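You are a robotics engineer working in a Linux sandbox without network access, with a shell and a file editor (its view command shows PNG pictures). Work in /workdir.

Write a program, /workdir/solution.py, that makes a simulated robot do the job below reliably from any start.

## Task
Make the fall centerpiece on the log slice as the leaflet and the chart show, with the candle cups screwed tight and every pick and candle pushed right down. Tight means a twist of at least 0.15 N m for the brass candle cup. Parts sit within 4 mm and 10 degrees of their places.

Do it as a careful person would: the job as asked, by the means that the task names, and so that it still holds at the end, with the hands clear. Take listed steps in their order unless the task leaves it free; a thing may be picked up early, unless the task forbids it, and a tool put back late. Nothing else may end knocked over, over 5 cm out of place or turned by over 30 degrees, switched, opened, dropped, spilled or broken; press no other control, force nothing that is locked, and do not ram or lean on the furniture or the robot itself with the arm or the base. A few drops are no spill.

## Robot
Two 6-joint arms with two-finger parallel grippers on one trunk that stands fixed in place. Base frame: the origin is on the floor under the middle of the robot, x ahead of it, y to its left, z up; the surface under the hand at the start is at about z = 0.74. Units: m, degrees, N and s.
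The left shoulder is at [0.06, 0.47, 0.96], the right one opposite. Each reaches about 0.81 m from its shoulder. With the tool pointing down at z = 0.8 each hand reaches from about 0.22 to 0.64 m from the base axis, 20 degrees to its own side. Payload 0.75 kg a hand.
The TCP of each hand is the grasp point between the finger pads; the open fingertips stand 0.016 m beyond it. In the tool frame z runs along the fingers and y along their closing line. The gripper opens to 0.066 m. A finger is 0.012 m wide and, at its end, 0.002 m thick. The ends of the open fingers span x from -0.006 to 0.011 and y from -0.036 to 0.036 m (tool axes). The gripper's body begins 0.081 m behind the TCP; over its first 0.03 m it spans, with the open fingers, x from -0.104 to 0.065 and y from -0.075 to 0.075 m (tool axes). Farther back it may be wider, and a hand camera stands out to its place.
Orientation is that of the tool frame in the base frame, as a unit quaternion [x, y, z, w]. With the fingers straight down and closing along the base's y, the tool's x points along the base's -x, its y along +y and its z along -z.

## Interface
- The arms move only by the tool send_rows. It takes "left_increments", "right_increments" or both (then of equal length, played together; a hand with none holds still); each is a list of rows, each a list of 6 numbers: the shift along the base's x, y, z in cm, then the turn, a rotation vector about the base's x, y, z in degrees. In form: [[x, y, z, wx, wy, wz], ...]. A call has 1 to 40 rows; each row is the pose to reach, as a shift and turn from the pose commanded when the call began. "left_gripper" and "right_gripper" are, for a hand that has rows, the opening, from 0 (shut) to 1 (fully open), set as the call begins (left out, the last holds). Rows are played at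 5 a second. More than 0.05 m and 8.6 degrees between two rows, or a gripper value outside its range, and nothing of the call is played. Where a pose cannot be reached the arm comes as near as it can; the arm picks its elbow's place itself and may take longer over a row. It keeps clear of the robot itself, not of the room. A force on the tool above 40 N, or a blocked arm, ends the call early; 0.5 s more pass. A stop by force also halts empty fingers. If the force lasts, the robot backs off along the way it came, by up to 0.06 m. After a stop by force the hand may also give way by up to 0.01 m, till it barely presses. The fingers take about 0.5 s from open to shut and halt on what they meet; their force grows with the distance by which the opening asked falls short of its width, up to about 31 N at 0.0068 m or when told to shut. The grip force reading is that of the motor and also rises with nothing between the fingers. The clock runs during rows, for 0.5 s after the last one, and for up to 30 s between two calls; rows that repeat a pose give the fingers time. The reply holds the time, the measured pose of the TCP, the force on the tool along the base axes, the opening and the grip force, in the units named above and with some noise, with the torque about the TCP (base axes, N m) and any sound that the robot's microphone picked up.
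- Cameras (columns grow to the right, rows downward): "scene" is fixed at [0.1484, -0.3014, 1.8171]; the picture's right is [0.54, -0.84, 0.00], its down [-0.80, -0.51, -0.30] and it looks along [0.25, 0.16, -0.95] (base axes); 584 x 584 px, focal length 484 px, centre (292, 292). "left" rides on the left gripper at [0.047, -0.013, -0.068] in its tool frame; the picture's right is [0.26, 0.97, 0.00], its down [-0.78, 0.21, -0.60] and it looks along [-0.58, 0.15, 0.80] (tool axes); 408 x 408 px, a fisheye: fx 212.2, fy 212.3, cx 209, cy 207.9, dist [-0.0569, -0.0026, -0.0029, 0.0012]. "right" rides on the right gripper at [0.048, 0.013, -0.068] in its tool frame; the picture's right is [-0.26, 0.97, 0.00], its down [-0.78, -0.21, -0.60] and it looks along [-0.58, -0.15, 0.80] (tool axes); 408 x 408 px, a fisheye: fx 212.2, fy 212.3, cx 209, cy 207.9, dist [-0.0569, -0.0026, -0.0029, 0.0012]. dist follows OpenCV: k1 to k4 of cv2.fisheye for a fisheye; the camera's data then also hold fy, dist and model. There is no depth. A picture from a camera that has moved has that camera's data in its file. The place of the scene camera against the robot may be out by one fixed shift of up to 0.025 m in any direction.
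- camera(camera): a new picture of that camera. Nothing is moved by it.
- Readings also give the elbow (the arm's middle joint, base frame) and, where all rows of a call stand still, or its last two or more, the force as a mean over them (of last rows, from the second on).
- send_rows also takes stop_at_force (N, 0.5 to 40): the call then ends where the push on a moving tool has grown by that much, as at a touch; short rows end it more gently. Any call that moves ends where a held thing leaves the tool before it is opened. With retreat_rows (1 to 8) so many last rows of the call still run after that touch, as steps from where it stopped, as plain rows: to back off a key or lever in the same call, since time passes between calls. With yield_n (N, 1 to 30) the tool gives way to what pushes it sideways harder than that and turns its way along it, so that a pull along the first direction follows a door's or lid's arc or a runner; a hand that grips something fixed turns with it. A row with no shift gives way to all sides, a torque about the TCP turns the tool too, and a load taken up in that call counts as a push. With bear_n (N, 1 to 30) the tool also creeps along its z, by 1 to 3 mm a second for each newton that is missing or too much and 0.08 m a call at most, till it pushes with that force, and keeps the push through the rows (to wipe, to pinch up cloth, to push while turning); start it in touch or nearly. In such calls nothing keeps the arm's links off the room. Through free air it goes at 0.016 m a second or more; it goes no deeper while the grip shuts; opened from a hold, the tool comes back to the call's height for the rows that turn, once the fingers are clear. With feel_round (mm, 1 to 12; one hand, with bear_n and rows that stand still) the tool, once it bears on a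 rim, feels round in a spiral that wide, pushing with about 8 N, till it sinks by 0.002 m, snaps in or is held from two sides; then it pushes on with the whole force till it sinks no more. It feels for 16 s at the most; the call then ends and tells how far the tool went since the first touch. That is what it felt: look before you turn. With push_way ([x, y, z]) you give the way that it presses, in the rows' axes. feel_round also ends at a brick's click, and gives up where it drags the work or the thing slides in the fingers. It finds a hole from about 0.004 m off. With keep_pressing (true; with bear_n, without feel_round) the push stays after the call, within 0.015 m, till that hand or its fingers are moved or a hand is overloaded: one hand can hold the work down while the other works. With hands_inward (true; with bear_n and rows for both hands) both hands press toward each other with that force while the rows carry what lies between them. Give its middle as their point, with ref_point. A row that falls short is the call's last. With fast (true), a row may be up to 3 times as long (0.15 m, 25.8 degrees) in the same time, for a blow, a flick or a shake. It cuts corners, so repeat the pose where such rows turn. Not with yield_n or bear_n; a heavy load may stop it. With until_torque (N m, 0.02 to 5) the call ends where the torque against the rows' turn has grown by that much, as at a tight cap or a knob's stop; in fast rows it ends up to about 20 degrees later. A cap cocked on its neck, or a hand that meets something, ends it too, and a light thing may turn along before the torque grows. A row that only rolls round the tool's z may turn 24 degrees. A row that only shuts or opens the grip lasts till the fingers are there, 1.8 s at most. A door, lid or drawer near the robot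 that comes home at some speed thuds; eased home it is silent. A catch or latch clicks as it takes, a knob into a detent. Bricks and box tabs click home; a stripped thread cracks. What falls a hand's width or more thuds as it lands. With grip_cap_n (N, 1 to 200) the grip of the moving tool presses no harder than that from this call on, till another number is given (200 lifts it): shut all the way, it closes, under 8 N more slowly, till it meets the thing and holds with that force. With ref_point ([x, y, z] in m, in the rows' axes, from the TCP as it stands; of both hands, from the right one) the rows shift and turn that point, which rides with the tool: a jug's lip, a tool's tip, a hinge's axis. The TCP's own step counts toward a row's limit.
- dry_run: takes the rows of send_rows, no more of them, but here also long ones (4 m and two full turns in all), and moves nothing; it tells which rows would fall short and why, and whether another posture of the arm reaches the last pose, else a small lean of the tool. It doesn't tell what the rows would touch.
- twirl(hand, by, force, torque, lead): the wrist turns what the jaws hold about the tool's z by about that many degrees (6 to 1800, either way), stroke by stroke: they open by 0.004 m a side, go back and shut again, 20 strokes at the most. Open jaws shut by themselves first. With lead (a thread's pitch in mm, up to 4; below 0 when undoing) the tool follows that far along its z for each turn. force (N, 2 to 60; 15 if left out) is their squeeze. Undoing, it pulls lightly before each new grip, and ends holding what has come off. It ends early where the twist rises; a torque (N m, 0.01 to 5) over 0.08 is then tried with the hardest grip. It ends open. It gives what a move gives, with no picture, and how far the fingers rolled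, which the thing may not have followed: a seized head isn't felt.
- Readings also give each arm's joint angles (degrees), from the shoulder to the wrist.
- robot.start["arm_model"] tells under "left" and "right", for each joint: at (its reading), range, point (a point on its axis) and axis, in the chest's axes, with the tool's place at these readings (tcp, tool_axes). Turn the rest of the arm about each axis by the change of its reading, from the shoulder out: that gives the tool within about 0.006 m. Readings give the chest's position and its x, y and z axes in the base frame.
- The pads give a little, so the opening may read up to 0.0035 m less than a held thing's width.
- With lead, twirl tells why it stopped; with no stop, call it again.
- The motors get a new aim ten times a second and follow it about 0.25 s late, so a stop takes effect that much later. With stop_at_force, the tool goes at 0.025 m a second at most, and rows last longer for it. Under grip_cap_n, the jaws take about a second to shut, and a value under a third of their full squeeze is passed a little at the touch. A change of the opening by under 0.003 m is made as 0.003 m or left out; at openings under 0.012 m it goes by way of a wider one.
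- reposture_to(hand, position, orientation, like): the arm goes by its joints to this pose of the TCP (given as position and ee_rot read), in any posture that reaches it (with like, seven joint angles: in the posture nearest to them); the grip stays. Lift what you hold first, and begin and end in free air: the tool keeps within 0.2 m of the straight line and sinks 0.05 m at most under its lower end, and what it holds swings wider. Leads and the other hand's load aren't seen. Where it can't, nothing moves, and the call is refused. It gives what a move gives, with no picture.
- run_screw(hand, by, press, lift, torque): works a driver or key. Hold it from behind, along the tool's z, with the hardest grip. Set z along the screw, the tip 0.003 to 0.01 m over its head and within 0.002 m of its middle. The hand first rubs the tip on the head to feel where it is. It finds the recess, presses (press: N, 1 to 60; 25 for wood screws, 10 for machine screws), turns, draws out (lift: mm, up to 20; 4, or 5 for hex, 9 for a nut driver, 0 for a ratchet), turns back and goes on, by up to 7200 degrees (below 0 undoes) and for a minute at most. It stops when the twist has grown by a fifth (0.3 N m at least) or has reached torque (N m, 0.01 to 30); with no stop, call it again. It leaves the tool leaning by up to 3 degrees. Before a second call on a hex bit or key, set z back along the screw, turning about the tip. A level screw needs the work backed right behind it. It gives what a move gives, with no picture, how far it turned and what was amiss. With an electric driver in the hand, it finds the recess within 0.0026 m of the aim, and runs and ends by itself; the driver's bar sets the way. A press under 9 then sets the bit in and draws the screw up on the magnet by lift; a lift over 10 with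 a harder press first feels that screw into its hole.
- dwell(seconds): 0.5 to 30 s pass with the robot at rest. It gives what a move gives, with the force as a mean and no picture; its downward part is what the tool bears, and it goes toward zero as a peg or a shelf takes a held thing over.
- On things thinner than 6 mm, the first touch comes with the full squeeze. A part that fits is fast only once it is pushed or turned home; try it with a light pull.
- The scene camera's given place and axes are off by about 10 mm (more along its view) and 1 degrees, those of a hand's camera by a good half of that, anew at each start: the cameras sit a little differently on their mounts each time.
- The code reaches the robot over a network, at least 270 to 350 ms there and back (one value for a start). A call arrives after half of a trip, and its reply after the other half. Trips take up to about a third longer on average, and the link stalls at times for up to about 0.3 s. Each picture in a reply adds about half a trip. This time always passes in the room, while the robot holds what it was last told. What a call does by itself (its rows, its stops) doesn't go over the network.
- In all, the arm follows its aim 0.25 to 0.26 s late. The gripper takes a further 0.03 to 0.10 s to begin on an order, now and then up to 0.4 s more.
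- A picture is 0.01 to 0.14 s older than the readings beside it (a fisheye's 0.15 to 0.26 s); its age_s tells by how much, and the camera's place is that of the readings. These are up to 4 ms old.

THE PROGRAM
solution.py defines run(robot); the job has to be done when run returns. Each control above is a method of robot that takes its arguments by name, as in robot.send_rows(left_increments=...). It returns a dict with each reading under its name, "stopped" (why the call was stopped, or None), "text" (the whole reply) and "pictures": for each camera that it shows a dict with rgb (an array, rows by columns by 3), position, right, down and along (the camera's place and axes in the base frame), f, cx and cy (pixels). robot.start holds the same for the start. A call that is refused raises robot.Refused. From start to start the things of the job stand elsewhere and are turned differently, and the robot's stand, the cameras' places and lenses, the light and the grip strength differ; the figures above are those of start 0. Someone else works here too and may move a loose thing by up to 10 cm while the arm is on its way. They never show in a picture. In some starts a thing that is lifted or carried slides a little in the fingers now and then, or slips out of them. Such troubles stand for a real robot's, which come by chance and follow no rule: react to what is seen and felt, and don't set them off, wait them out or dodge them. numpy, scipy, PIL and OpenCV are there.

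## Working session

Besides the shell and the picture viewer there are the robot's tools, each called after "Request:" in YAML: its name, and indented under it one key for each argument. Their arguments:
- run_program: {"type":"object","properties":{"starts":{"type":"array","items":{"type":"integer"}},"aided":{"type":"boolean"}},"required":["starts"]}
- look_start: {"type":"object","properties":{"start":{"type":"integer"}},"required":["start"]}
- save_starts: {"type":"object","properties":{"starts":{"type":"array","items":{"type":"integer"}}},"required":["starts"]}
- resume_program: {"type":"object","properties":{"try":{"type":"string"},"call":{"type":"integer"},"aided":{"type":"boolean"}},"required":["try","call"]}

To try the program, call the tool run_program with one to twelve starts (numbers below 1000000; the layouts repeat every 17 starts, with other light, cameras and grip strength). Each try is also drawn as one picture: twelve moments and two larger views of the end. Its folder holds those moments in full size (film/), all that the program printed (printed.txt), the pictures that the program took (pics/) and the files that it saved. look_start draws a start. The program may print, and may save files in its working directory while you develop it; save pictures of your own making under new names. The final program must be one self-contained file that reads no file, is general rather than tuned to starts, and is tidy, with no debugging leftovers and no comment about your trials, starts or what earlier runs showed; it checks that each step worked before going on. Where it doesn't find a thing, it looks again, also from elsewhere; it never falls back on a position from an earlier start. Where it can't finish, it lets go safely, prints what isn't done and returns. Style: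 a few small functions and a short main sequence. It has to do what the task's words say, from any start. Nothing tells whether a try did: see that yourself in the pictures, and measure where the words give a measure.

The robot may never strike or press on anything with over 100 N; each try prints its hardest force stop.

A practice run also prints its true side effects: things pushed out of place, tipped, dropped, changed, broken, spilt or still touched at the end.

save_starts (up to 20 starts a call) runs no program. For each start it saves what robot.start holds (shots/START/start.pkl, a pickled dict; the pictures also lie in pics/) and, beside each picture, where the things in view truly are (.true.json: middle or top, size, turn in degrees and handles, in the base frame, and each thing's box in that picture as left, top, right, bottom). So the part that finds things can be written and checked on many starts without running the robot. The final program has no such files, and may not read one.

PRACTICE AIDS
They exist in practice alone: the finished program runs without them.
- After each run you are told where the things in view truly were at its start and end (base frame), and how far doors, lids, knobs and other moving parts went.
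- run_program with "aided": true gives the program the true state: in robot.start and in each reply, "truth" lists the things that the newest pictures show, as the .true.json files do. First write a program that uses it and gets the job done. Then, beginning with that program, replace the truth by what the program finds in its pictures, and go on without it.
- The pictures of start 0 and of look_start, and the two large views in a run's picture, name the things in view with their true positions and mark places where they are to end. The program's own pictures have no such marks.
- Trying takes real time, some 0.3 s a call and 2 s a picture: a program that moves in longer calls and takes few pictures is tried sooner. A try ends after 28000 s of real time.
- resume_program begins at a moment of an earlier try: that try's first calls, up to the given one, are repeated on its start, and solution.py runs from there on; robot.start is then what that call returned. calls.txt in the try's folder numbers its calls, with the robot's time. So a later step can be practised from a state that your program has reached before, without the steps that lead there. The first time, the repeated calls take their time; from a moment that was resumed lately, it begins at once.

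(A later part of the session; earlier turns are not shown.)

```bash
cd /workdir && cat src/g_plan.py src/h_handle.py
```

```text
# ---------------------------------------------------- the table, and planning

LEANS = (-35, -25, -15, -7, 0, 7, 14, 21, 27, 32, 37, 42, 50, 60)
SLANTS = (0, -10, 10, -20, 20)  # sideways, for picks
GIVE = 4  # degrees that a part may lean as it goes in
REGRIP, HALT, HOPELESS = 12, 12, 60  # costs, on a scale where a millimetre too near to something counts 1


class Seat:
    """Where a part belongs: its mouth in the log's frame, and how deep the part's tip goes in."""

    def __init__(self, kind, mouth, depth):
        self.kind, self.mouth, self.depth = kind, np.array(mouth), depth


class Scene:
    """What is known of the table: the log, the parts, their seats, and whatever else is in the way."""

    def __init__(self, log):
        self.log, self.parts, self.bad_grasps, self.surveys = log, [], [], 0
        chart = 2 * (WHITE_ROSE, PUMPKIN, CONE, RED_ROSE, PUMPKIN, HYDRANGEA)
        seats = [Seat(kind, hole, 0.02) for kind, hole in zip((SIGN,) + chart, HOLES)]
        seats += [Seat(CUP, stud + 0.008 * UP, 0.0045) for stud in STUDS]
        seats += [Seat(CANDLE, stud + 0.033 * UP, 0.0205) for stud in STUDS]
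        self.seats = sorted(seats, key=lambda seat: (KINDS.index(seat.kind), -round(seat.mouth[0], 3), seat.mouth[1]))

    def update(self, parts, relief):
        self.parts = parts
        log = self.log
        self.back = max([log[0, 3] + 0.18] + [part.centre[0] + 0.05 for part in parts])
        self.corner, self.step, heights, racks = relief
        cells = self.corner[:2] + self.step * np.moveaxis(np.indices(heights.shape), 0, -1)
        heights = np.where(norm(cells - log[:2, 3]) < 0.185, TABLE_Z, ndimage.grey_erosion(heights, 3))
        for part in parts:
            heights[norm(cells - part.centre[:2]) < (0.055 if part.centre[2] > RACK_Z else 0.04)] = TABLE_Z
        heights[racks] = np.maximum(heights[racks], RACK_Z)
        free = TABLE_Z + self.step * np.arange(40) > (heights - 1.0 * (heights < TABLE_Z + 0.008))[..., None]
        self.room = np.float32(self.step * (ndimage.distance_transform_edt(free) - ndimage.distance_transform_edt(~free)))

    def seated(self, seat, spin=90):
        """The pose of a part in its seat."""
        return self.log @ pose(seat.mouth + (seat.kind.tip[2] - seat.depth) * UP, hand_turn(spin))

    def move_log(self, log):
        for part in self.parts:
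            if part.seat:
                part.T = log @ inverse(self.log) @ part.T
        self.log = log

    def clearance(self, points, skip=None):
        """How far each set of points (the last axis but one) stays from everything."""
        x, z = points[..., 0], points[..., 2]
        cell = np.clip(np.rint((points - self.corner) / self.step).astype(int), 0, np.array(self.room.shape) - 1)
        gaps = [z - TABLE_Z + 0.005, self.room[cell[..., 0], cell[..., 1], cell[..., 2]] + 0.002,
                np.maximum(z - LOG_Z + 0.005, norm(points[..., :2] - self.log[:2, 3]) - LOG_RADIUS),
                np.maximum(self.back + 0.47 * (z - TABLE_Z) - x, z - 1.0)]
        gap = np.min(gaps, 0)
        for part in self.parts:
            near = norm(points - part.centre) < 0.1
            if part is not skip and near.any():
                for shape in (part.kind.head, part.kind.foot):
                    gap[near] = np.minimum(gap[near], distance_to(shape, part.T, points[near]))
        return gap.min(-1)


def finger_points(opening, levels=(14, 8, 0, -10, -20, -32, -45, -62), across=3):
    """Points on the fingers, in the tool's frame; the opening and the levels along z are in mm."""
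    z, half_width, thickness = (-45, -20, 0, 8, 14), (27, 18, 10, 9, 7), (28, 20, 10, 4, 2)
    return np.vstack([block(np.linspace(-1, 1, across) * np.interp(level, z, half_width),
                            side * (opening / 2 + np.linspace(0, np.interp(level, z, thickness), across - 1)), level)
                      for level in levels for side in (-1, 1)])


@lru_cache(maxsize=None)
def hand_points(*openings):
    """Points on the hand, in the tool's frame, with the fingers at these openings in mm."""
    rail = block((-22, 0, 22), np.linspace(-78, 78, 10), (-100, -78))
    cameras = block((30, 48, 65), np.linspace(-32, 32, 5), (-100, -85, -70))
    mount = block(np.linspace(-115, -40, 5), (-30, -10, 10, 30), (-140, -98))
    bracket = block(-38, (-30, -10, 10, 30), -83)
    wrist = solid(*[(z, 40) for z in (-125, -160, -200)])[::2]
    return np.vstack([finger_points(opening) for opening in openings] + [rail, cameras, mount, bracket, wrist])


def opening_for(kind, hold, spare=0):
    """The opening, in mm, that a part held so takes up, and some to spare."""
    return min(round(1000 * np.ptp(apply(hold, kind.head)[:, 1])) + spare, 66)


def gap_to_trunk(arm, q, opening):
    """How much nearer the robot would let this hand come to its own platform and to the shoulder's foot."""
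    q = q - joint_error(q, arm.model)
    x, y, z = apply(forward(arm.hand, q + sag(arm.hand, q)), hand_points(opening)).T
    beyond = np.c_[np.r_[x - 0.166, np.hypot(x - 0.06, abs(y) - 0.47) - 0.088], np.r_[z - 0.824, z - 0.9]]
    return (norm(np.maximum(beyond, 0)) + np.minimum(beyond.max(1), 0)).min() - 0.013


def awkwardness(arm, T, rise, opening=66):
    """The cost of a posture from which the hand has to rise; infinite beyond reach."""
    q = reach(arm.hand, T)
    if q is None or reach(arm.hand, shifted(T, rise * UP)) is None:
        return np.inf
    lean = angle(T[:3, 2], -UP)
    strain = np.maximum(0, [50, 32, -100, -160] - np.degrees([q[2], q[4], -abs(q[3]), -abs(q[5])])) @ [0.25, 0.3, 0.1, 0.3]
    if T[0, 3] < 0.34:
        strain += crowding(gap_to_trunk(arm, q, opening))
    return strain + 0.1 * lean + 0.01 * max(0, lean - 25) ** 2


def crowding(gap):
    """The cost of coming this near to something."""
    return np.maximum(0, 9 - 1000 * gap) + 4 * np.maximum(0, 2 - 1000 * gap)


def pose_costs(scene, arm, part, poses, holds, spare, rise):
    """The cost of each pose for a hand that holds the part so, or opens round it."""
    openings = [(opening_for(part.kind, hold, spare), opening_for(part.kind, hold)) for hold in holds]
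    costs = np.array([awkwardness(arm, T, rise, wide) for T, (wide, _) in zip(poses, openings)])
    fit = np.flatnonzero(np.isfinite(costs))
    if len(fit):
        points = [apply(poses[i], hand_points(*openings[i])) for i in fit]
        costs[fit] += crowding(scene.clearance(np.array(points), part))
    return costs


def gap_round(kind, hold, opening, way=UP):
    """How near the hand comes to a part as it slides over it along `way`, a direction in the tool's axes."""
    points = np.vstack([hand_points(opening) - back * way for back in (0, 0.01)])
    return min(distance_to(shape, hold, points).min() for shape in (kind.head, kind.foot))


def way_out(T):
    """The way by which the fingers slide off what is between them: upward, in their own plane."""
    return unit(UP - T[2, 1] * T[:3, 1])


def slants(kind):
    return [turn([np.radians(slant), 0, 0]) for slant in (SLANTS if kind.is_pick else [0])]


def grasps(scene, arm, part):
    """Ways to grip a part where it is, the best first: (cost, the tool's pose)."""
    kind = part.kind
    first = heading_of(part.T[:3, 0] if part.tilt < 8 else part.axis)
    point = part.centre + [0.004 * (part.centre[0] < 0.21), 0, kind.grip_above]
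    point[2] = max(point[2], apply(part.T, kind.body)[:, 2].min() + 0.02)
    slides = (0, -0.004, 0.0065, 0.016) if part.fallen_cup else (0,)  # it may lie against something
    poses = [pose(point + slide * part.axis * [1, 1, 0], hand_turn(first + heading, lean) @ slant) for slide in slides
             for heading in range(0, 360, 90 if kind is SIGN else 15) for lean in LEANS
             for slant in slants(kind)[:5 if part.tilt < 8 else 1]]
    holds = [inverse(T) @ part.T for T in poses]
    costs = pose_costs(scene, arm, part, poses, holds, 18, 0.04)
    for i in np.flatnonzero(costs < HOPELESS):
        T, hold = poses[i], holds[i]
        askew = min(hold[1, 2] ** 2, 1.02 - hold[1, 2] ** 2 if part.fallen_cup else 1)
        costs[i] += (20 if kind.is_pick else 600) * askew + 6 * (opening_for(kind, hold) > 55) + 250 * norm(T[:3, 3] - point)
        costs[i] += crowding(gap_round(kind, hold, opening_for(kind, hold, 18), -way_out(T) @ T[:3, :3]) + 0.004)
        costs[i] += 10 * sum(norm(bad[:3, 3] - part.centre) < 0.02 and angle(T[:3, 0], bad[:3, 0]) < 25
                             for bad in scene.bad_grasps)
    return [(costs[i], poses[i]) for i in np.argsort(costs) if costs[i] < HOPELESS]


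def placing(scene, arm, part, hold, seat, give=0):
    """The best way to seat a part that is held so, if need be with a lean of `give` degrees: (cost, the tool's pose)."""
    tip = part.kind.tip
    leans = [np.zeros(3)] + (list(np.radians(give) * directions(12)) if give else [])
    upright = [scene.seated(seat, spin) for spin in ([90] if part.kind is SIGN else range(0, 360, 10))]
    poses = [T @ pose(tip, turn(lean)) @ pose(-tip) @ inverse(hold) for lean in leans for T in upright]
    costs = pose_costs(scene, arm, part, poses, [hold] * len(poses), 8, seat.depth + 0.02)
    costs[len(upright):] += give
    return costs.min() + 20 * hold[1, 2] ** 2, poses[costs.argmin()]


def upright_holds(kind):
    return [inverse(pose([0, 0, -kind.grip_above], rot_z(spin) @ rot_y(-np.radians(lean)) @ slant))
            for lean in LEANS for slant in slants(kind) for spin in ((0, np.pi) if kind is SIGN else (0,))]


def best_hold(scene, arm, part, seat):
    """The hold from which a part is best seated: (cost, hold)."""
    return min(((placing(scene, arm, part, hold, seat)[0], hold) for hold in upright_holds(part.kind)),
               key=lambda option: option[0])


def plan_move(scene, arm, part, seat):
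    """The best grasp for taking a part to a seat with one arm, regripped on the way if need be: (cost, pose)."""
    options = grasps(scene, arm, part)
    if not options:
        return np.inf, None
    least = best_hold(scene, arm, part, seat)[0]
    best, known = (options[0][0] + least + REGRIP + HOPELESS * (part.kind in (CUP, CANDLE)), options[0][1]), {}
    for cost, T in options:
        if cost + least >= best[0]:
            break
        hold = inverse(T) @ part.T
        key = tuple(np.rint(20 * hold[:3, 1:3] if part.kind is SIGN else 20 * hold[:3, 2]).ravel())
        if key not in known:
            known[key] = placing(scene, arm, part, hold, seat)[0]
        if cost + known[key] < best[0]:
            best = (cost + known[key], T)
    return best


def halts(scene, seat):
    """Free places on the log where one hand can leave a part for the other."""
    if seat.kind is CUP:
        return [Seat(CUP, point, 0.0) for point in ring(0.09, [-90, -45, 0, 45, 90])]
    alike = [s for s in scene.seats if s.kind is seat.kind or s.kind.is_pick and seat.kind.is_pick]
    return [Seat(seat.kind, s.mouth, s.depth) for s in alike if s is not seat
            and all(norm(part.centre - scene.seated(s)[:3, 3]) > 0.03 for part in scene.parts if part.kind is not CUP)]


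def plan(scene, arms, part, seat):
    """Which arm takes a part next, by what grasp and where to: to its seat, or to a halt on the way."""
    options = [plan_move(scene, arm, part, seat) + (arm, seat) for arm in arms]
    near, far = sorted(arms, key=lambda arm: norm(part.centre - shoulder(arm.hand)))
    if min(option[0] for option in options) > HALT:
        def remoteness(halt):
            return max(norm(scene.seated(halt)[:3, 3] - shoulder(arm.hand)) for arm in arms)

        for halt in sorted(halts(scene, seat), key=remoteness)[:3]:
            cost, grasp = plan_move(scene, near, part, halt)
            now, part.T = part.T, scene.seated(halt)
            onward = min(plan_move(scene, arm, part, seat)[0] for arm in (far, near))
            part.T = now
            options.append((cost + HALT + onward, grasp, near, halt))
    cost, grasp, arm, goal = min(options, key=lambda option: option[0])
    if cost > 2 * HOPELESS:
        raise Trouble("no way to take the %s to its place" % part.kind.name)
    note("plan", part.kind.name, arm.hand, "halt" * (goal is not seat), np.round([o[0] for o in options], 1))
    return arm, grasp, goal
# ------------------------------------------------- taking and holding parts

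def sight_holes(scene, view, point):
    """Corrects the log's pose by the open holes in a picture, chiefly by those near a point. False if it shows none."""
    spots = apply(inverse(scene.log), view.on_level(dark_spots(view), LOG_Z))
    filled = [part.seat.mouth for part in scene.parts if part.seat]
    pairs = [(hole, spot) for hole in HOLES for spot in spots
             if norm(spot - hole) < 0.03 and all(norm(mouth - hole) > 0.01 for mouth in filled)]
    holes, spots = np.reshape(pairs, (-1, 2, 3)).transpose(1, 0, 2)
    gaps = cdist(spots - holes, spots - holes)
    votes = (gaps < 0.005).sum(1) - norm(spots - holes) / 0.014
    if votes.max(initial=0) <= 0:
        return False
    holes, spots = (points[gaps[votes.argmax()] < 0.01] for points in (holes, spots))
    trust = 1 / (0.0003 + 0.01 * norm(holes - point))[:, None]
    x = least_squares(lambda x: np.r_[(trust * (holes @ rot_z(x[2]).T + np.r_[x[:2], 0] - spots)).ravel(), x * [100, 100, 30]],
                      np.zeros(3), loss="soft_l1").x
    note("  holes", cdist(holes, HOLES).argmin(1), (1000 * x).round(1))
    scene.move_log(scene.log @ pose(np.r_[x[:2], 0], rot_z(x[2])))
    return True


def travel(scene, arm, T, load=(), **options):
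    """Goes up, over and down to a pose, or as near as it can; `load`: points of what the hand holds."""
    cloud = np.vstack([hand_points(round(1000 * arm.width)), np.reshape(load, (-1, 3))])
    top = height = max(apply(part.T, part.kind.head)[:, 2].max() for part in scene.parts) + 0.02

    def raised(T, height):
        q = within_reach(arm, T, T[2, 3] + height - apply(T, cloud)[:, 2].min())
        if q is None:
            raise Trouble("the way is out of reach")
        return q

    for _ in range(4):
        start, end = raised(arm.tool, height), raised(T, height)
        dip = top - min(apply(forward(arm.hand, q), cloud)[:, 2].min() for q in np.linspace(start, end, 12))
        if dip < 0.005:
            break
        height += dip
    moved = np.abs(start - arm.joints).max() < 0.01 or arm.line(forward(arm.hand, start), step=0.02)
    if not (moved and arm.swing(end, **options) and arm.line(forward(arm.hand, raised(T, 0)), step=0.015, rest=3)):
        raise Trouble("the arm was stopped on its way")


def displacement(part, view):
    """How far a picture shows a part to be from where it is thought, level; None if it isn't there."""
    kind = part.kind
    hidden = CANDLE_END if kind is CANDLE else None
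    T, likeness = fit_solids([Patch(view, part.centre, 0.07 if kind is CANDLE else 0.045)],
                             [(kind.colour, kind.head, hidden)], part.T)
    sight = unit(T[:3, 3] - view.T[:3, 3])
    ways = [unit(np.cross(sight, part.axis))] if kind is CANDLE else across(sight)
    change = sum(way * (way @ (T[:3, 3] - part.centre)) for way in ways)
    note("  there: likeness %.2f change" % likeness, (1000 * change).round(1))
    return change * [1, 1, 0] if likeness > 0.4 and norm(change) < 0.008 else None


def is_there(scene, arm, part):
    """Whether a part that was just let go is seen in its place, from where the hand is or else from farther off.
    A pick is always looked at from above, too: if its stem shows beside its head, it lies on the log."""
    views, kind = [arm.look()], part.kind
    if kind.is_pick or displacement(part, views[0]) is None:
        poses = [camera_pose(arm, part.centre, heading, lean, 0, 0.22 if kind.is_pick else 0.27, (-0.1, 0, 1))
                 for heading in (0, 35, -35, 180, 145, -145) for lean in ((0, 15, 30) if kind.is_pick else (35,))]
        travel(scene, arm, min(poses, key=lambda T: awkwardness(arm, T, 0)))
        views.append(arm.look())
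    if kind.is_pick:
        ways, patches = directions(1500), [Patch(view, part.centre, 0.052, count=72) for view in views]
        if stem_direction(patches, kind, part.centre, ways[abs(ways[:, 2]) < 0.8]) is not None:
            return False
    return any(displacement(part, view) is not None for view in views)


def reach_for(scene, arm, part, grasp):
    """Brings the open fingers down round a part, after a last look at it; gives its pose in the tool's frame."""
    hold, out = inverse(grasp) @ part.T, way_out(grasp)
    scene.bad_grasps.append(grasp)  # till it has proved good
    park(arm.other)
    travel(scene, arm, shifted(grasp, 0.075 * out), opening=opening_for(part.kind, hold, 18) / 1000, grip_cap_n=200)
    view = arm.look()
    if part.seat:
        sight_holes(scene, view, part.seat.mouth)
    change = displacement(part, view)
    if change is None:
        raise Trouble("the %s is not where it was" % part.kind.name)
    part.T = shifted(part.T, change)
    grasp = part.T @ inverse(hold)
    arm.line(shifted(grasp, 0.04 * out))
    arm.line(shifted(grasp, 0.008 * out), step=0.006, stop_at_force=12)
    if arm.lower(np.zeros(3), grasp[:3, 3], force=8) > grasp[2, 3] + 0.004:
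        st(arm, "  met")
        raise Trouble("the fingers met something beside the %s" % part.kind.name)
    scene.bad_grasps.pop()
    return inverse(arm.tool) @ part.T


def take(scene, arm, part, grasp):
    """Grips a part and lifts it out; one that lies loose is gripped lightly, so that it keeps its shape."""
    hold = reach_for(scene, arm, part, grasp)
    st(arm, "  at part")
    arm.grip(0, part.kind.squeeze * (0.5 if part.tilt > 50 else 1))
    st(arm, "  gripped")
    part.arm, part.hold, part.seat = arm, shifted(hold, [0, -hold[1, 3], 0]), None
    free = arm.line(shifted(arm.tool, 0.04 * UP), step=0.005, stop_at_force=25)
    st(arm, "  lifted")
    note("  pre", (1e3 * hold[:3, 3]).round(1), hold[:3, 2].round(3))
    if not free or not holding(arm, part.kind):
        scene.bad_grasps.append(grasp)
        part.arm = None
        raise Trouble("the %s did not come up with the hand" % part.kind.name)


def holding(arm, kind):
    return arm.width > (0.002 if kind is SIGN else 0.008)


def check_held(part):
    if not holding(part.arm, part.kind):
        part.arm = None
        raise Trouble("the %s is not in the fingers" % part.kind.name)


def measure(scene, part):
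    """Shows a held part to the other hand's camera from all round, to learn just how it is held."""
    arm, watcher, kind = part.arm, part.arm.other, part.kind
    foot = apply(part.hold, kind.tip - [0, 0, 0.01])
    places = [at_station(arm, roll * np.sign(arm.joints[5]), foot) for roll in (140, 70, 0, -70, -140)]
    park(watcher)
    travel(scene, arm, backed(places[0], 0.08), apply(part.hold, kind.body))
    check_held(part)
    watcher.swing(backward(watcher.hand, at_station(watcher, None, [0.02, 0, 0.075])), rest=3, opening=0.066)
    background, sights = watcher.look(), []
    for T in places:
        arm.swing(backward(arm.hand, T), rest=3)
        check_held(part)
        sights.append((watcher.look(), arm.tool))
    part.hold = fit_hold(background, sights, kind, part.hold)


def fit_hold(background, sights, kind, hold):
    """The pose in the hand that these (view, tool's pose) show; the one assumed so far if they don't show it well."""
    def patches(point, half):
        pairs = [[Patch(view, point, half, tool, 72) for view in (shown, background)] for shown, tool in sights]
        for patch, empty in pairs:
            patch.leave_out(empty, [kind.foot_colour, kind.colour] if kind is SIGN else [kind.foot_colour])
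        return [patch for patch, _ in pairs]

    starts, turns = [hold], (5, 5, 0)
    pieces = {CUP: [("brass", kind.body, None)],
              SIGN: [("wood", kind.foot, kind.head), ("slate", kind.head, kind.foot)],
              CANDLE: [("brass", kind.foot, solid((0, 13), (25, 13)))]}.get(kind)
    if kind.is_pick:
        wide, ways = patches(hold[:3, 3], 0.052), directions(3000)
        stems = [stem_direction(wide, kind, hold[:3, 3], ways[angle(ways, hold[:3, 2]) < limit]) for limit in (45, 180)]
        starts, turns = [pointed(hold, way) for way in stems if way is not None] + [hold], (15, 15, 0)
        pieces = [("green", kind.foot, np.vstack([1.1 * kind.head, solid((1000 * kind.tip[2] - 19, 9))]))]
    for start in starts:
        near = patches(apply(start, kind.tip - [0, 0, 0.01]), 0.055 if kind is CANDLE else 0.038)
        fitted, likeness = fit_solids(near, pieces, start, turns, (0.003, 0.0015, 0.0008), shift=0.005, slack=0.003)
        note("  hold: likeness %.2f centre" % likeness, (1000 * fitted[:3, 3]).round(1), "tip", (1000 * apply(fitted, kind.tip)).round(1), "axis", fitted[:3, 2].round(3))
        if likeness > 0.3:
            return fitted
    return hold


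def let_go(part):
    arm, part.arm = part.arm, None
    arm.grip(opening_for(part.kind, part.hold, 8) / 1000)
    arm.line(shifted(arm.tool, 0.04 * way_out(arm.tool)), step=0.006)


def take_fallen(scene, arms, cup):
    """Takes up a cup that lies or stands on its head, aslant if it can, so that it can be set down more upright."""
    options = [(cost + np.interp(angle(T[:3, 2], cup.axis), (42, 52, 132, 142), (0, 30, 30, 60)), arm, T)
               for arm in arms for cost, T in grasps(scene, arm, cup)]
    if not options:
        raise Trouble("a fallen candle cup is out of reach")
    _, arm, grasp = min(options, key=lambda option: option[0])
    note("fallen", arm.hand, _, cup.tilt, grasp[:3, 2] @ cup.axis)
    take(scene, arm, cup, grasp)


def set_down(scene, part):
    """Leaves a held part on a free spot of the table. A pick is laid as flat as can be, anything else stood on its
    foot if the hold allows. If not, a cup is laid so that the next grip can stand it up."""
    if part.kind is CANDLE:
        measure(scene, part)
    arm, axis, body = part.arm, part.hold[:3, 2], apply(part.hold, part.kind.body)
    laid = part.kind is CUP and 52 < angle(axis, UP) < 142
    down = unit(UP - axis[2] * axis) if laid else axis if angle(axis, UP) <= 52 else UP
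    if part.kind.is_pick:
        down = turn(unit(np.cross(axis + [1e-3, 0, 0], UP)) * np.radians(np.clip(65 - angle(axis, UP), 0, 45))) @ UP
    height = TABLE_Z + max((body @ down).max(), 0.02)
    spots = scene.log[:3, 3] * [1, 1, 0] + block(np.arange(-90, 90, 25), SIDE[arm.hand] * np.arange(200, 540, 25), 0)
    room = scene.clearance(spots[:, None] + solid((790, 0), (790, 35), (790, 60)), part)
    poses = [pose(spot + height * UP, hand_turn(heading) @ align(down, UP + 1e-6))
             for spot in spots for heading in range(0, 360, 45)]
    following = [pose(T[:3, 3], hand_turn(heading_of(T[:3, :3] @ axis), 42)) for T in poses]
    costs = sum(pose_costs(scene, arm, part, option, [part.hold] * len(poses), 8, 0.06)
                for option in (poses, following)[:1 + laid])
    T = poses[np.argmin(costs - 1000 * np.repeat(room, 8))]
    note("set down", laid, np.min(costs), costs[np.argmin(costs - 1000 * np.repeat(room, 8))], T[:3, 3], T[:3, 2])
    park(arm.other)
    travel(scene, arm, shifted(T, 0.025 * UP), body)
    arm.lower(np.zeros(3), T[:3, 3] - 0.01 * UP, force=4)
    st(arm, "  down")
    let_go(part)
```

```bash
cd /workdir && cat src/j_insert.py src/k_main.py
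```

```text
# ------------------------------------------------------------- seating parts

POKES = ring(0.001 * np.sqrt(np.arange(11))[:, None], 137.5 * np.arange(11))


def sight_seat(scene, part, seat):
    """Corrects the log's pose by a look at the seat from the hand that holds the part."""
    view = part.arm.look()
    if seat.kind is not CANDLE:
        return sight_holes(scene, view, seat.mouth)
    cup = scene.log @ pose(seat.mouth * [1, 1, 0] + CUP.tip[2] * UP, hand_turn(0))
    candle = apply(inverse(cup) @ part.arm.tool @ part.hold, 1.1 * CANDLE.body)
    T, likeness = fit_solids([Patch(view, cup[:3, 3], 0.035, count=64)], [("gold", CUP.head, candle)], cup,
                             shift=(0.005, 0.005, 0), edges=(0.003, 0.001))
    note("  cup", likeness, 1000 * (T - cup)[:3, 3])
    if likeness > 0.4:
        scene.move_log(shifted(scene.log, T[:3, 3] - cup[:3, 3]))
    return likeness > 0.4


def enter(arm, tip, mouth, pokes):
    """Lets the tip down at these places round a mouth, till it sinks well below the rim."""
    rim = mouth[2] - 0.003
    for offset in pokes:
        low = arm.lower(tip, mouth + offset - 0.012 * UP)
        st(arm, "  poke %s" % (1000 * (apply(arm.tool, tip) - mouth)).round(1))
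        if not rim - 0.003 < low < mouth[2] + 0.009:
            return low < rim
        rim = max(rim, low)
        arm.line(shifted(arm.tool, (rim + 0.008 - low) * UP), step=0.004)
    return False


def insert(scene, part, seat, attempt):
    """Puts a held part into its seat and pushes it right down. False if it didn't go in; it is then lifted clear."""
    arm, kind, tip = part.arm, part.kind, apply(part.hold, part.kind.tip)
    in_log = inverse(scene.log) @ placing(scene, arm, part, part.hold, seat, GIVE)[1]
    T = scene.log @ in_log
    aside = 0.022 * unit(T[:3, 0] * [1, 1, 0]) * (part.hold[0, 2] < 0.3) + 0.012 * level(137.5 * attempt) * (attempt > 0)
    park(arm.other)
    travel(scene, arm, shifted(T, (seat.depth + 0.04) * UP - aside), apply(part.hold, kind.body))
    check_held(part)
    if not sight_seat(scene, part, seat):
        note("  unseen")
        return False
    T, mouth, pokes = scene.log @ in_log, apply(scene.log, seat.mouth), POKES @ rot_z(attempt)
    if kind is CUP:  # it sinks so little that the stud's top is felt first, to compare
        pokes = np.vstack([0.005 * T[:3, 1] * [1, 1, 0], pokes])
    near = all(arm.line(shifted(T, (seat.depth + gap) * UP), step=0.005, stop_at_force=14) for gap in (0.02, 0.012))
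    if near and (seat.depth == 0 or enter(arm, tip, mouth, pokes)):
        low = arm.lower(tip, np.r_[apply(arm.tool, tip)[:2], mouth[2] - seat.depth - 0.008], force=kind.push)
        st(arm, "  pushed %s" % (1000 * (apply(arm.tool, tip) - mouth)).round(1))
        check_held(part)
        if -0.0045 < low - mouth[2] + seat.depth < 0.0065:  # any deeper, it has moved in the fingers
            return True
    arm.line(shifted(arm.tool, 0.035 * UP), step=0.005)
    return False


def move(scene, part, arm, grasp, seat):
    """Takes a part, learns how it is held, turns it in the hands if need be, and leaves it in a seat."""
    take(scene, arm, part, grasp)
    least, better = best_hold(scene, arm, part, seat)
    for attempt in range(6):
        measure(scene, part)
        cost = placing(scene, arm, part, part.hold, seat, GIVE)[0]
        note("  cost %.1f least %.1f" % (cost, least))
        if cost > least + REGRIP * (1 + attempt):
            regrip(part, better)
        elif insert(scene, part, seat, attempt):
            part.T = scene.seated(seat)
            let_go(part)
            if not is_there(scene, arm, part):
                raise Trouble("the %s did not stay in its place" % part.kind.name)
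            part.seat = seat
            return
    raise Trouble("the %s does not go into its place" % part.kind.name)


# ------------------------------------------------------------- screwing cups

TIGHT = 0.18  # N m as the wrist reads it, its own friction included
STRIDE = 6  # degrees a row


def best_stroke(scene, arms, cup):
    """The arm, and the tool's axes with which it turns a cup clockwise, as far as it can in one grip."""
    options = []
    for arm in arms:
        for lean in LEANS[2:-3]:
            poses = [pose(cup.centre, hand_turn(heading, lean)) for heading in range(360, -360, -STRIDE)]
            costs = pose_costs(scene, arm, cup, poses, [inverse(T) @ cup.T for T in poses], 14, 0.03)
            first = 0
            for i, T in enumerate(poses):
                if costs[i] > 10:
                    first = i + 1
                elif i > first and np.abs(backward(arm.hand, T) - backward(arm.hand, poses[i - 1])).max() > 0.3:
                    first = i
                elif 4 < i - first < 40:
                    options.append((costs[first:i + 1].max() + 40 / (i - first), arm, poses[first:i + 1]))
    if not options:
        raise Trouble("no hand can turn the candle cup")
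    _, arm, poses = min(options, key=lambda option: option[0])
    note("  screw", arm.hand, len(poses), angle(poses[0][:3, 2], -UP))
    return arm, [T[:3, :3] for T in poses]


def begin_stroke(scene, arms, cup):
    """Brings a hand round a cup; gives the arm, and its joint angles along a stroke just above that place."""
    arm, turns = best_stroke(scene, arms, cup)
    reach_for(scene, arm, cup, pose(cup.centre, turns[0]))
    path = [backward(arm.hand, pose(cup.centre + 0.005 * UP, R)) for R in turns]
    if any(q is None for q in path):
        raise Trouble("the candle cup is out of reach")
    return arm, np.array(path)


def grip_cup(arm):
    arm.grip(0)
    st(arm, "  grip")
    if not holding(arm, CUP):
        raise Trouble("the candle cup is not in the fingers")


def release_cup(arm):
    arm.play([arm.at_rest] * 2)
    arm.grip(0.042)


def twist(arm):
    """The torque that the hand puts on what it holds, clockwise as seen from the wrist."""
    return -np.dot(arm.reply[arm.hand + "_ft_torque"], arm.tool[:3, 2])


def run_down(scene, arms, cup):
    """Turns a cup down its stud, stroke by stroke, till the twist rises. False if it only spins."""
    arm, path = begin_stroke(scene, arms, cup)
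    for _ in range(0, 1800, STRIDE * len(path)):
        grip_cup(arm)
        free = arm.follow(arm.joints + path - path[0], push=3, until_torque=0.12) and twist(arm) < TIGHT
        row = max(1, norm(path - arm.joints).argmin())
        st(arm, "  stroke to %d twist %.2f" % (_ // len(path) * (len(path) - 1) + STRIDE * row, twist(arm)))
        release_cup(arm)
        if not free:
            cup.T = shifted(cup.T, UP * (LOG_Z + CUP.tip[2] - cup.centre[2]))
            return True
        arm.follow([arm.joints, *path[row::-1]])
        arm.lower(np.zeros(3), cup.centre, force=8)
    return False


def is_tight(scene, arms, cup):
    """Twists a cup slowly with the hardest grip, and tells whether it holds against the twist that is asked for."""
    arm, path = begin_stroke(scene, arms, cup)
    grip_cup(arm)
    creep, held = arm.joints - path[0] + np.linspace(path[:-1], path[1:], 4, False, axis=1).reshape(-1, 6)[:40], 0
    for step in zip(creep, creep[1:]):
        arm.follow(step)
        held += twist(arm) > TIGHT
        note("  creep %.2f" % twist(arm))
        if held == 3:
            break
    release_cup(arm)
    arm.line(shifted(arm.tool, 0.04 * UP), step=0.006)
    return held == 3


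def screw(scene, arms, cup):
    """Screws a cup tight. One that only spins is not on the thread, and counts as loose again."""
    for _ in range(3):
        if not run_down(scene, arms, cup):
            cup.seat = None
            return
        if is_tight(scene, arms, cup):
            return
    raise Trouble("the candle cup does not get tight")
# ------------------------------------------------------------ the whole job

def survey(scene, arms):
    """Looks over the whole table: finds the parts that are not yet in their seats, and what is in the way."""
    views, aside = [], 0.03 * level(137.5 * scene.surveys) * (scene.surveys > 0)
    scene.surveys += 1
    for arm in arms:
        park(arm.other)
        views += sweep(arm, shifted(scene.log, aside))
    follow_log(scene, views)
    parts = [part for part in scene.parts if part.seat]
    found = [part for kind in KINDS for part in spot_parts(views, scene.log, kind)]
    for part in sorted(found, key=lambda part: -part.likeness):
        if sum(p.kind is part.kind for p in parts) < part.kind.count and not any(overlap(part, p) for p in parts):
            part.seat = seat_of(scene, part)
            parts.append(part)
    scene.update(parts, relief(views, scene.log))
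    saved(scene, arms, views)


def follow_log(scene, views):
    """Takes up the log's new place if its holes show that it has been moved."""
    found = [search_log(view, scene.log) + (view,) for view in good_views(views, scene.log[:3, 3], 5)]
    log, holes, _, view = max(found, key=lambda match: len(match[1]))
    note("  log", len(holes), None if log is None else 1000 * (flat(log) - scene.log)[:2, 3])
    if len(holes) >= 5 and norm(apply(flat(log), HOLES) - apply(scene.log, HOLES)).max() > 0.006:
        scene.move_log(flat(log))
    sight_holes(scene, view, np.zeros(3))


def seat_of(scene, part):
    """The seat that a part is found to sit in, if any."""
    for seat in scene.seats:
        off = np.abs(part.centre - scene.seated(seat)[:3, 3]).max()
        if seat.kind is part.kind and (off < 0.008 and part.tilt < 40 if part.kind.is_pick else off < 0.012):
            part.T = scene.seated(seat)
            return seat
    return None


def overlap(a, b):
    return min(distance_to(shape, b.T, a.centre) for shape in (b.kind.head, b.kind.foot)) < 0.006


def part_for(scene, seat):
    """The part for a seat: one that is on the log already, or else its share from right to left."""
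    parts = [part for part in scene.parts if part.kind is seat.kind and (part.seat is seat or part.seat not in scene.seats)]
    if not parts:
        raise Trouble("a %s is not to be seen" % seat.kind.name)
    on_log = [part for part in parts if norm((part.centre - scene.log[:3, 3])[:2]) < LOG_RADIUS]
    if on_log:
        return min(on_log, key=lambda part: norm(part.centre - scene.seated(seat)[:3, 3]))
    seats = [s for s in scene.seats if s.kind is seat.kind and all(part.seat is not s for part in scene.parts)]
    rank = sum(s.mouth[1] < seat.mouth[1] for s in seats)
    return sorted(parts, key=lambda part: part.centre[1])[min(rank, len(parts) - 1)]


def free_hands(scene, arms):
    """Lays down whatever is held and draws both arms back."""
    for part in scene.parts:
        if part.arm and part.arm.width > 0.0007:
            set_down(scene, part)
        part.arm = None
    for arm in arms:
        if arm.tool[2, 3] < 0.9:
            arm.grip(arm.width + 0.008)
        park(arm)


def fill(scene, arms, seat):
    """Gets a part into this seat; after any trouble it looks the table over and begins again."""
    lost = not scene.parts
    for _ in range(10):
        try:
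            if lost:
                free_hands(scene, arms)
                survey(scene, arms)
                lost = False
            part = part_for(scene, seat)
            if part.fallen_cup:
                take_fallen(scene, arms, part)
                raise Trouble("a candle cup has to be stood up")
            if part.seat is not seat:
                move(scene, part, *plan(scene, arms, part, seat))
            if part.seat is seat and part.kind is CUP:
                screw(scene, arms, part)
            if part.seat is seat:
                done(scene, arms, part)
                return
        except Trouble as trouble:
            print("Looking again, as %s." % trouble)
            note("TROUBLE", trouble)
            scene.parts = [part for part in scene.parts if part.seat is not seat]
            lost = True
    raise Trouble("a %s could not be put in its place" % seat.kind.name)


def run(robot):
    arms = right, left = Arm(robot, "right"), Arm(robot, "left")
    right.other, left.other = left, right
    scene = Scene(np.eye(4))
    to_do = list(scene.seats)
    try:
        try:
            scene.log = calibrate(arms)
            while to_do:
                fill(scene, arms, to_do[0])
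                to_do.pop(0)
        finally:
            free_hands(scene, arms)
    except Trouble as trouble:
        print("Stopped, as %s." % trouble)
    print("Not done: %s." % ", ".join(seat.kind.name for seat in to_do) if to_do else "The centerpiece is done.")
```

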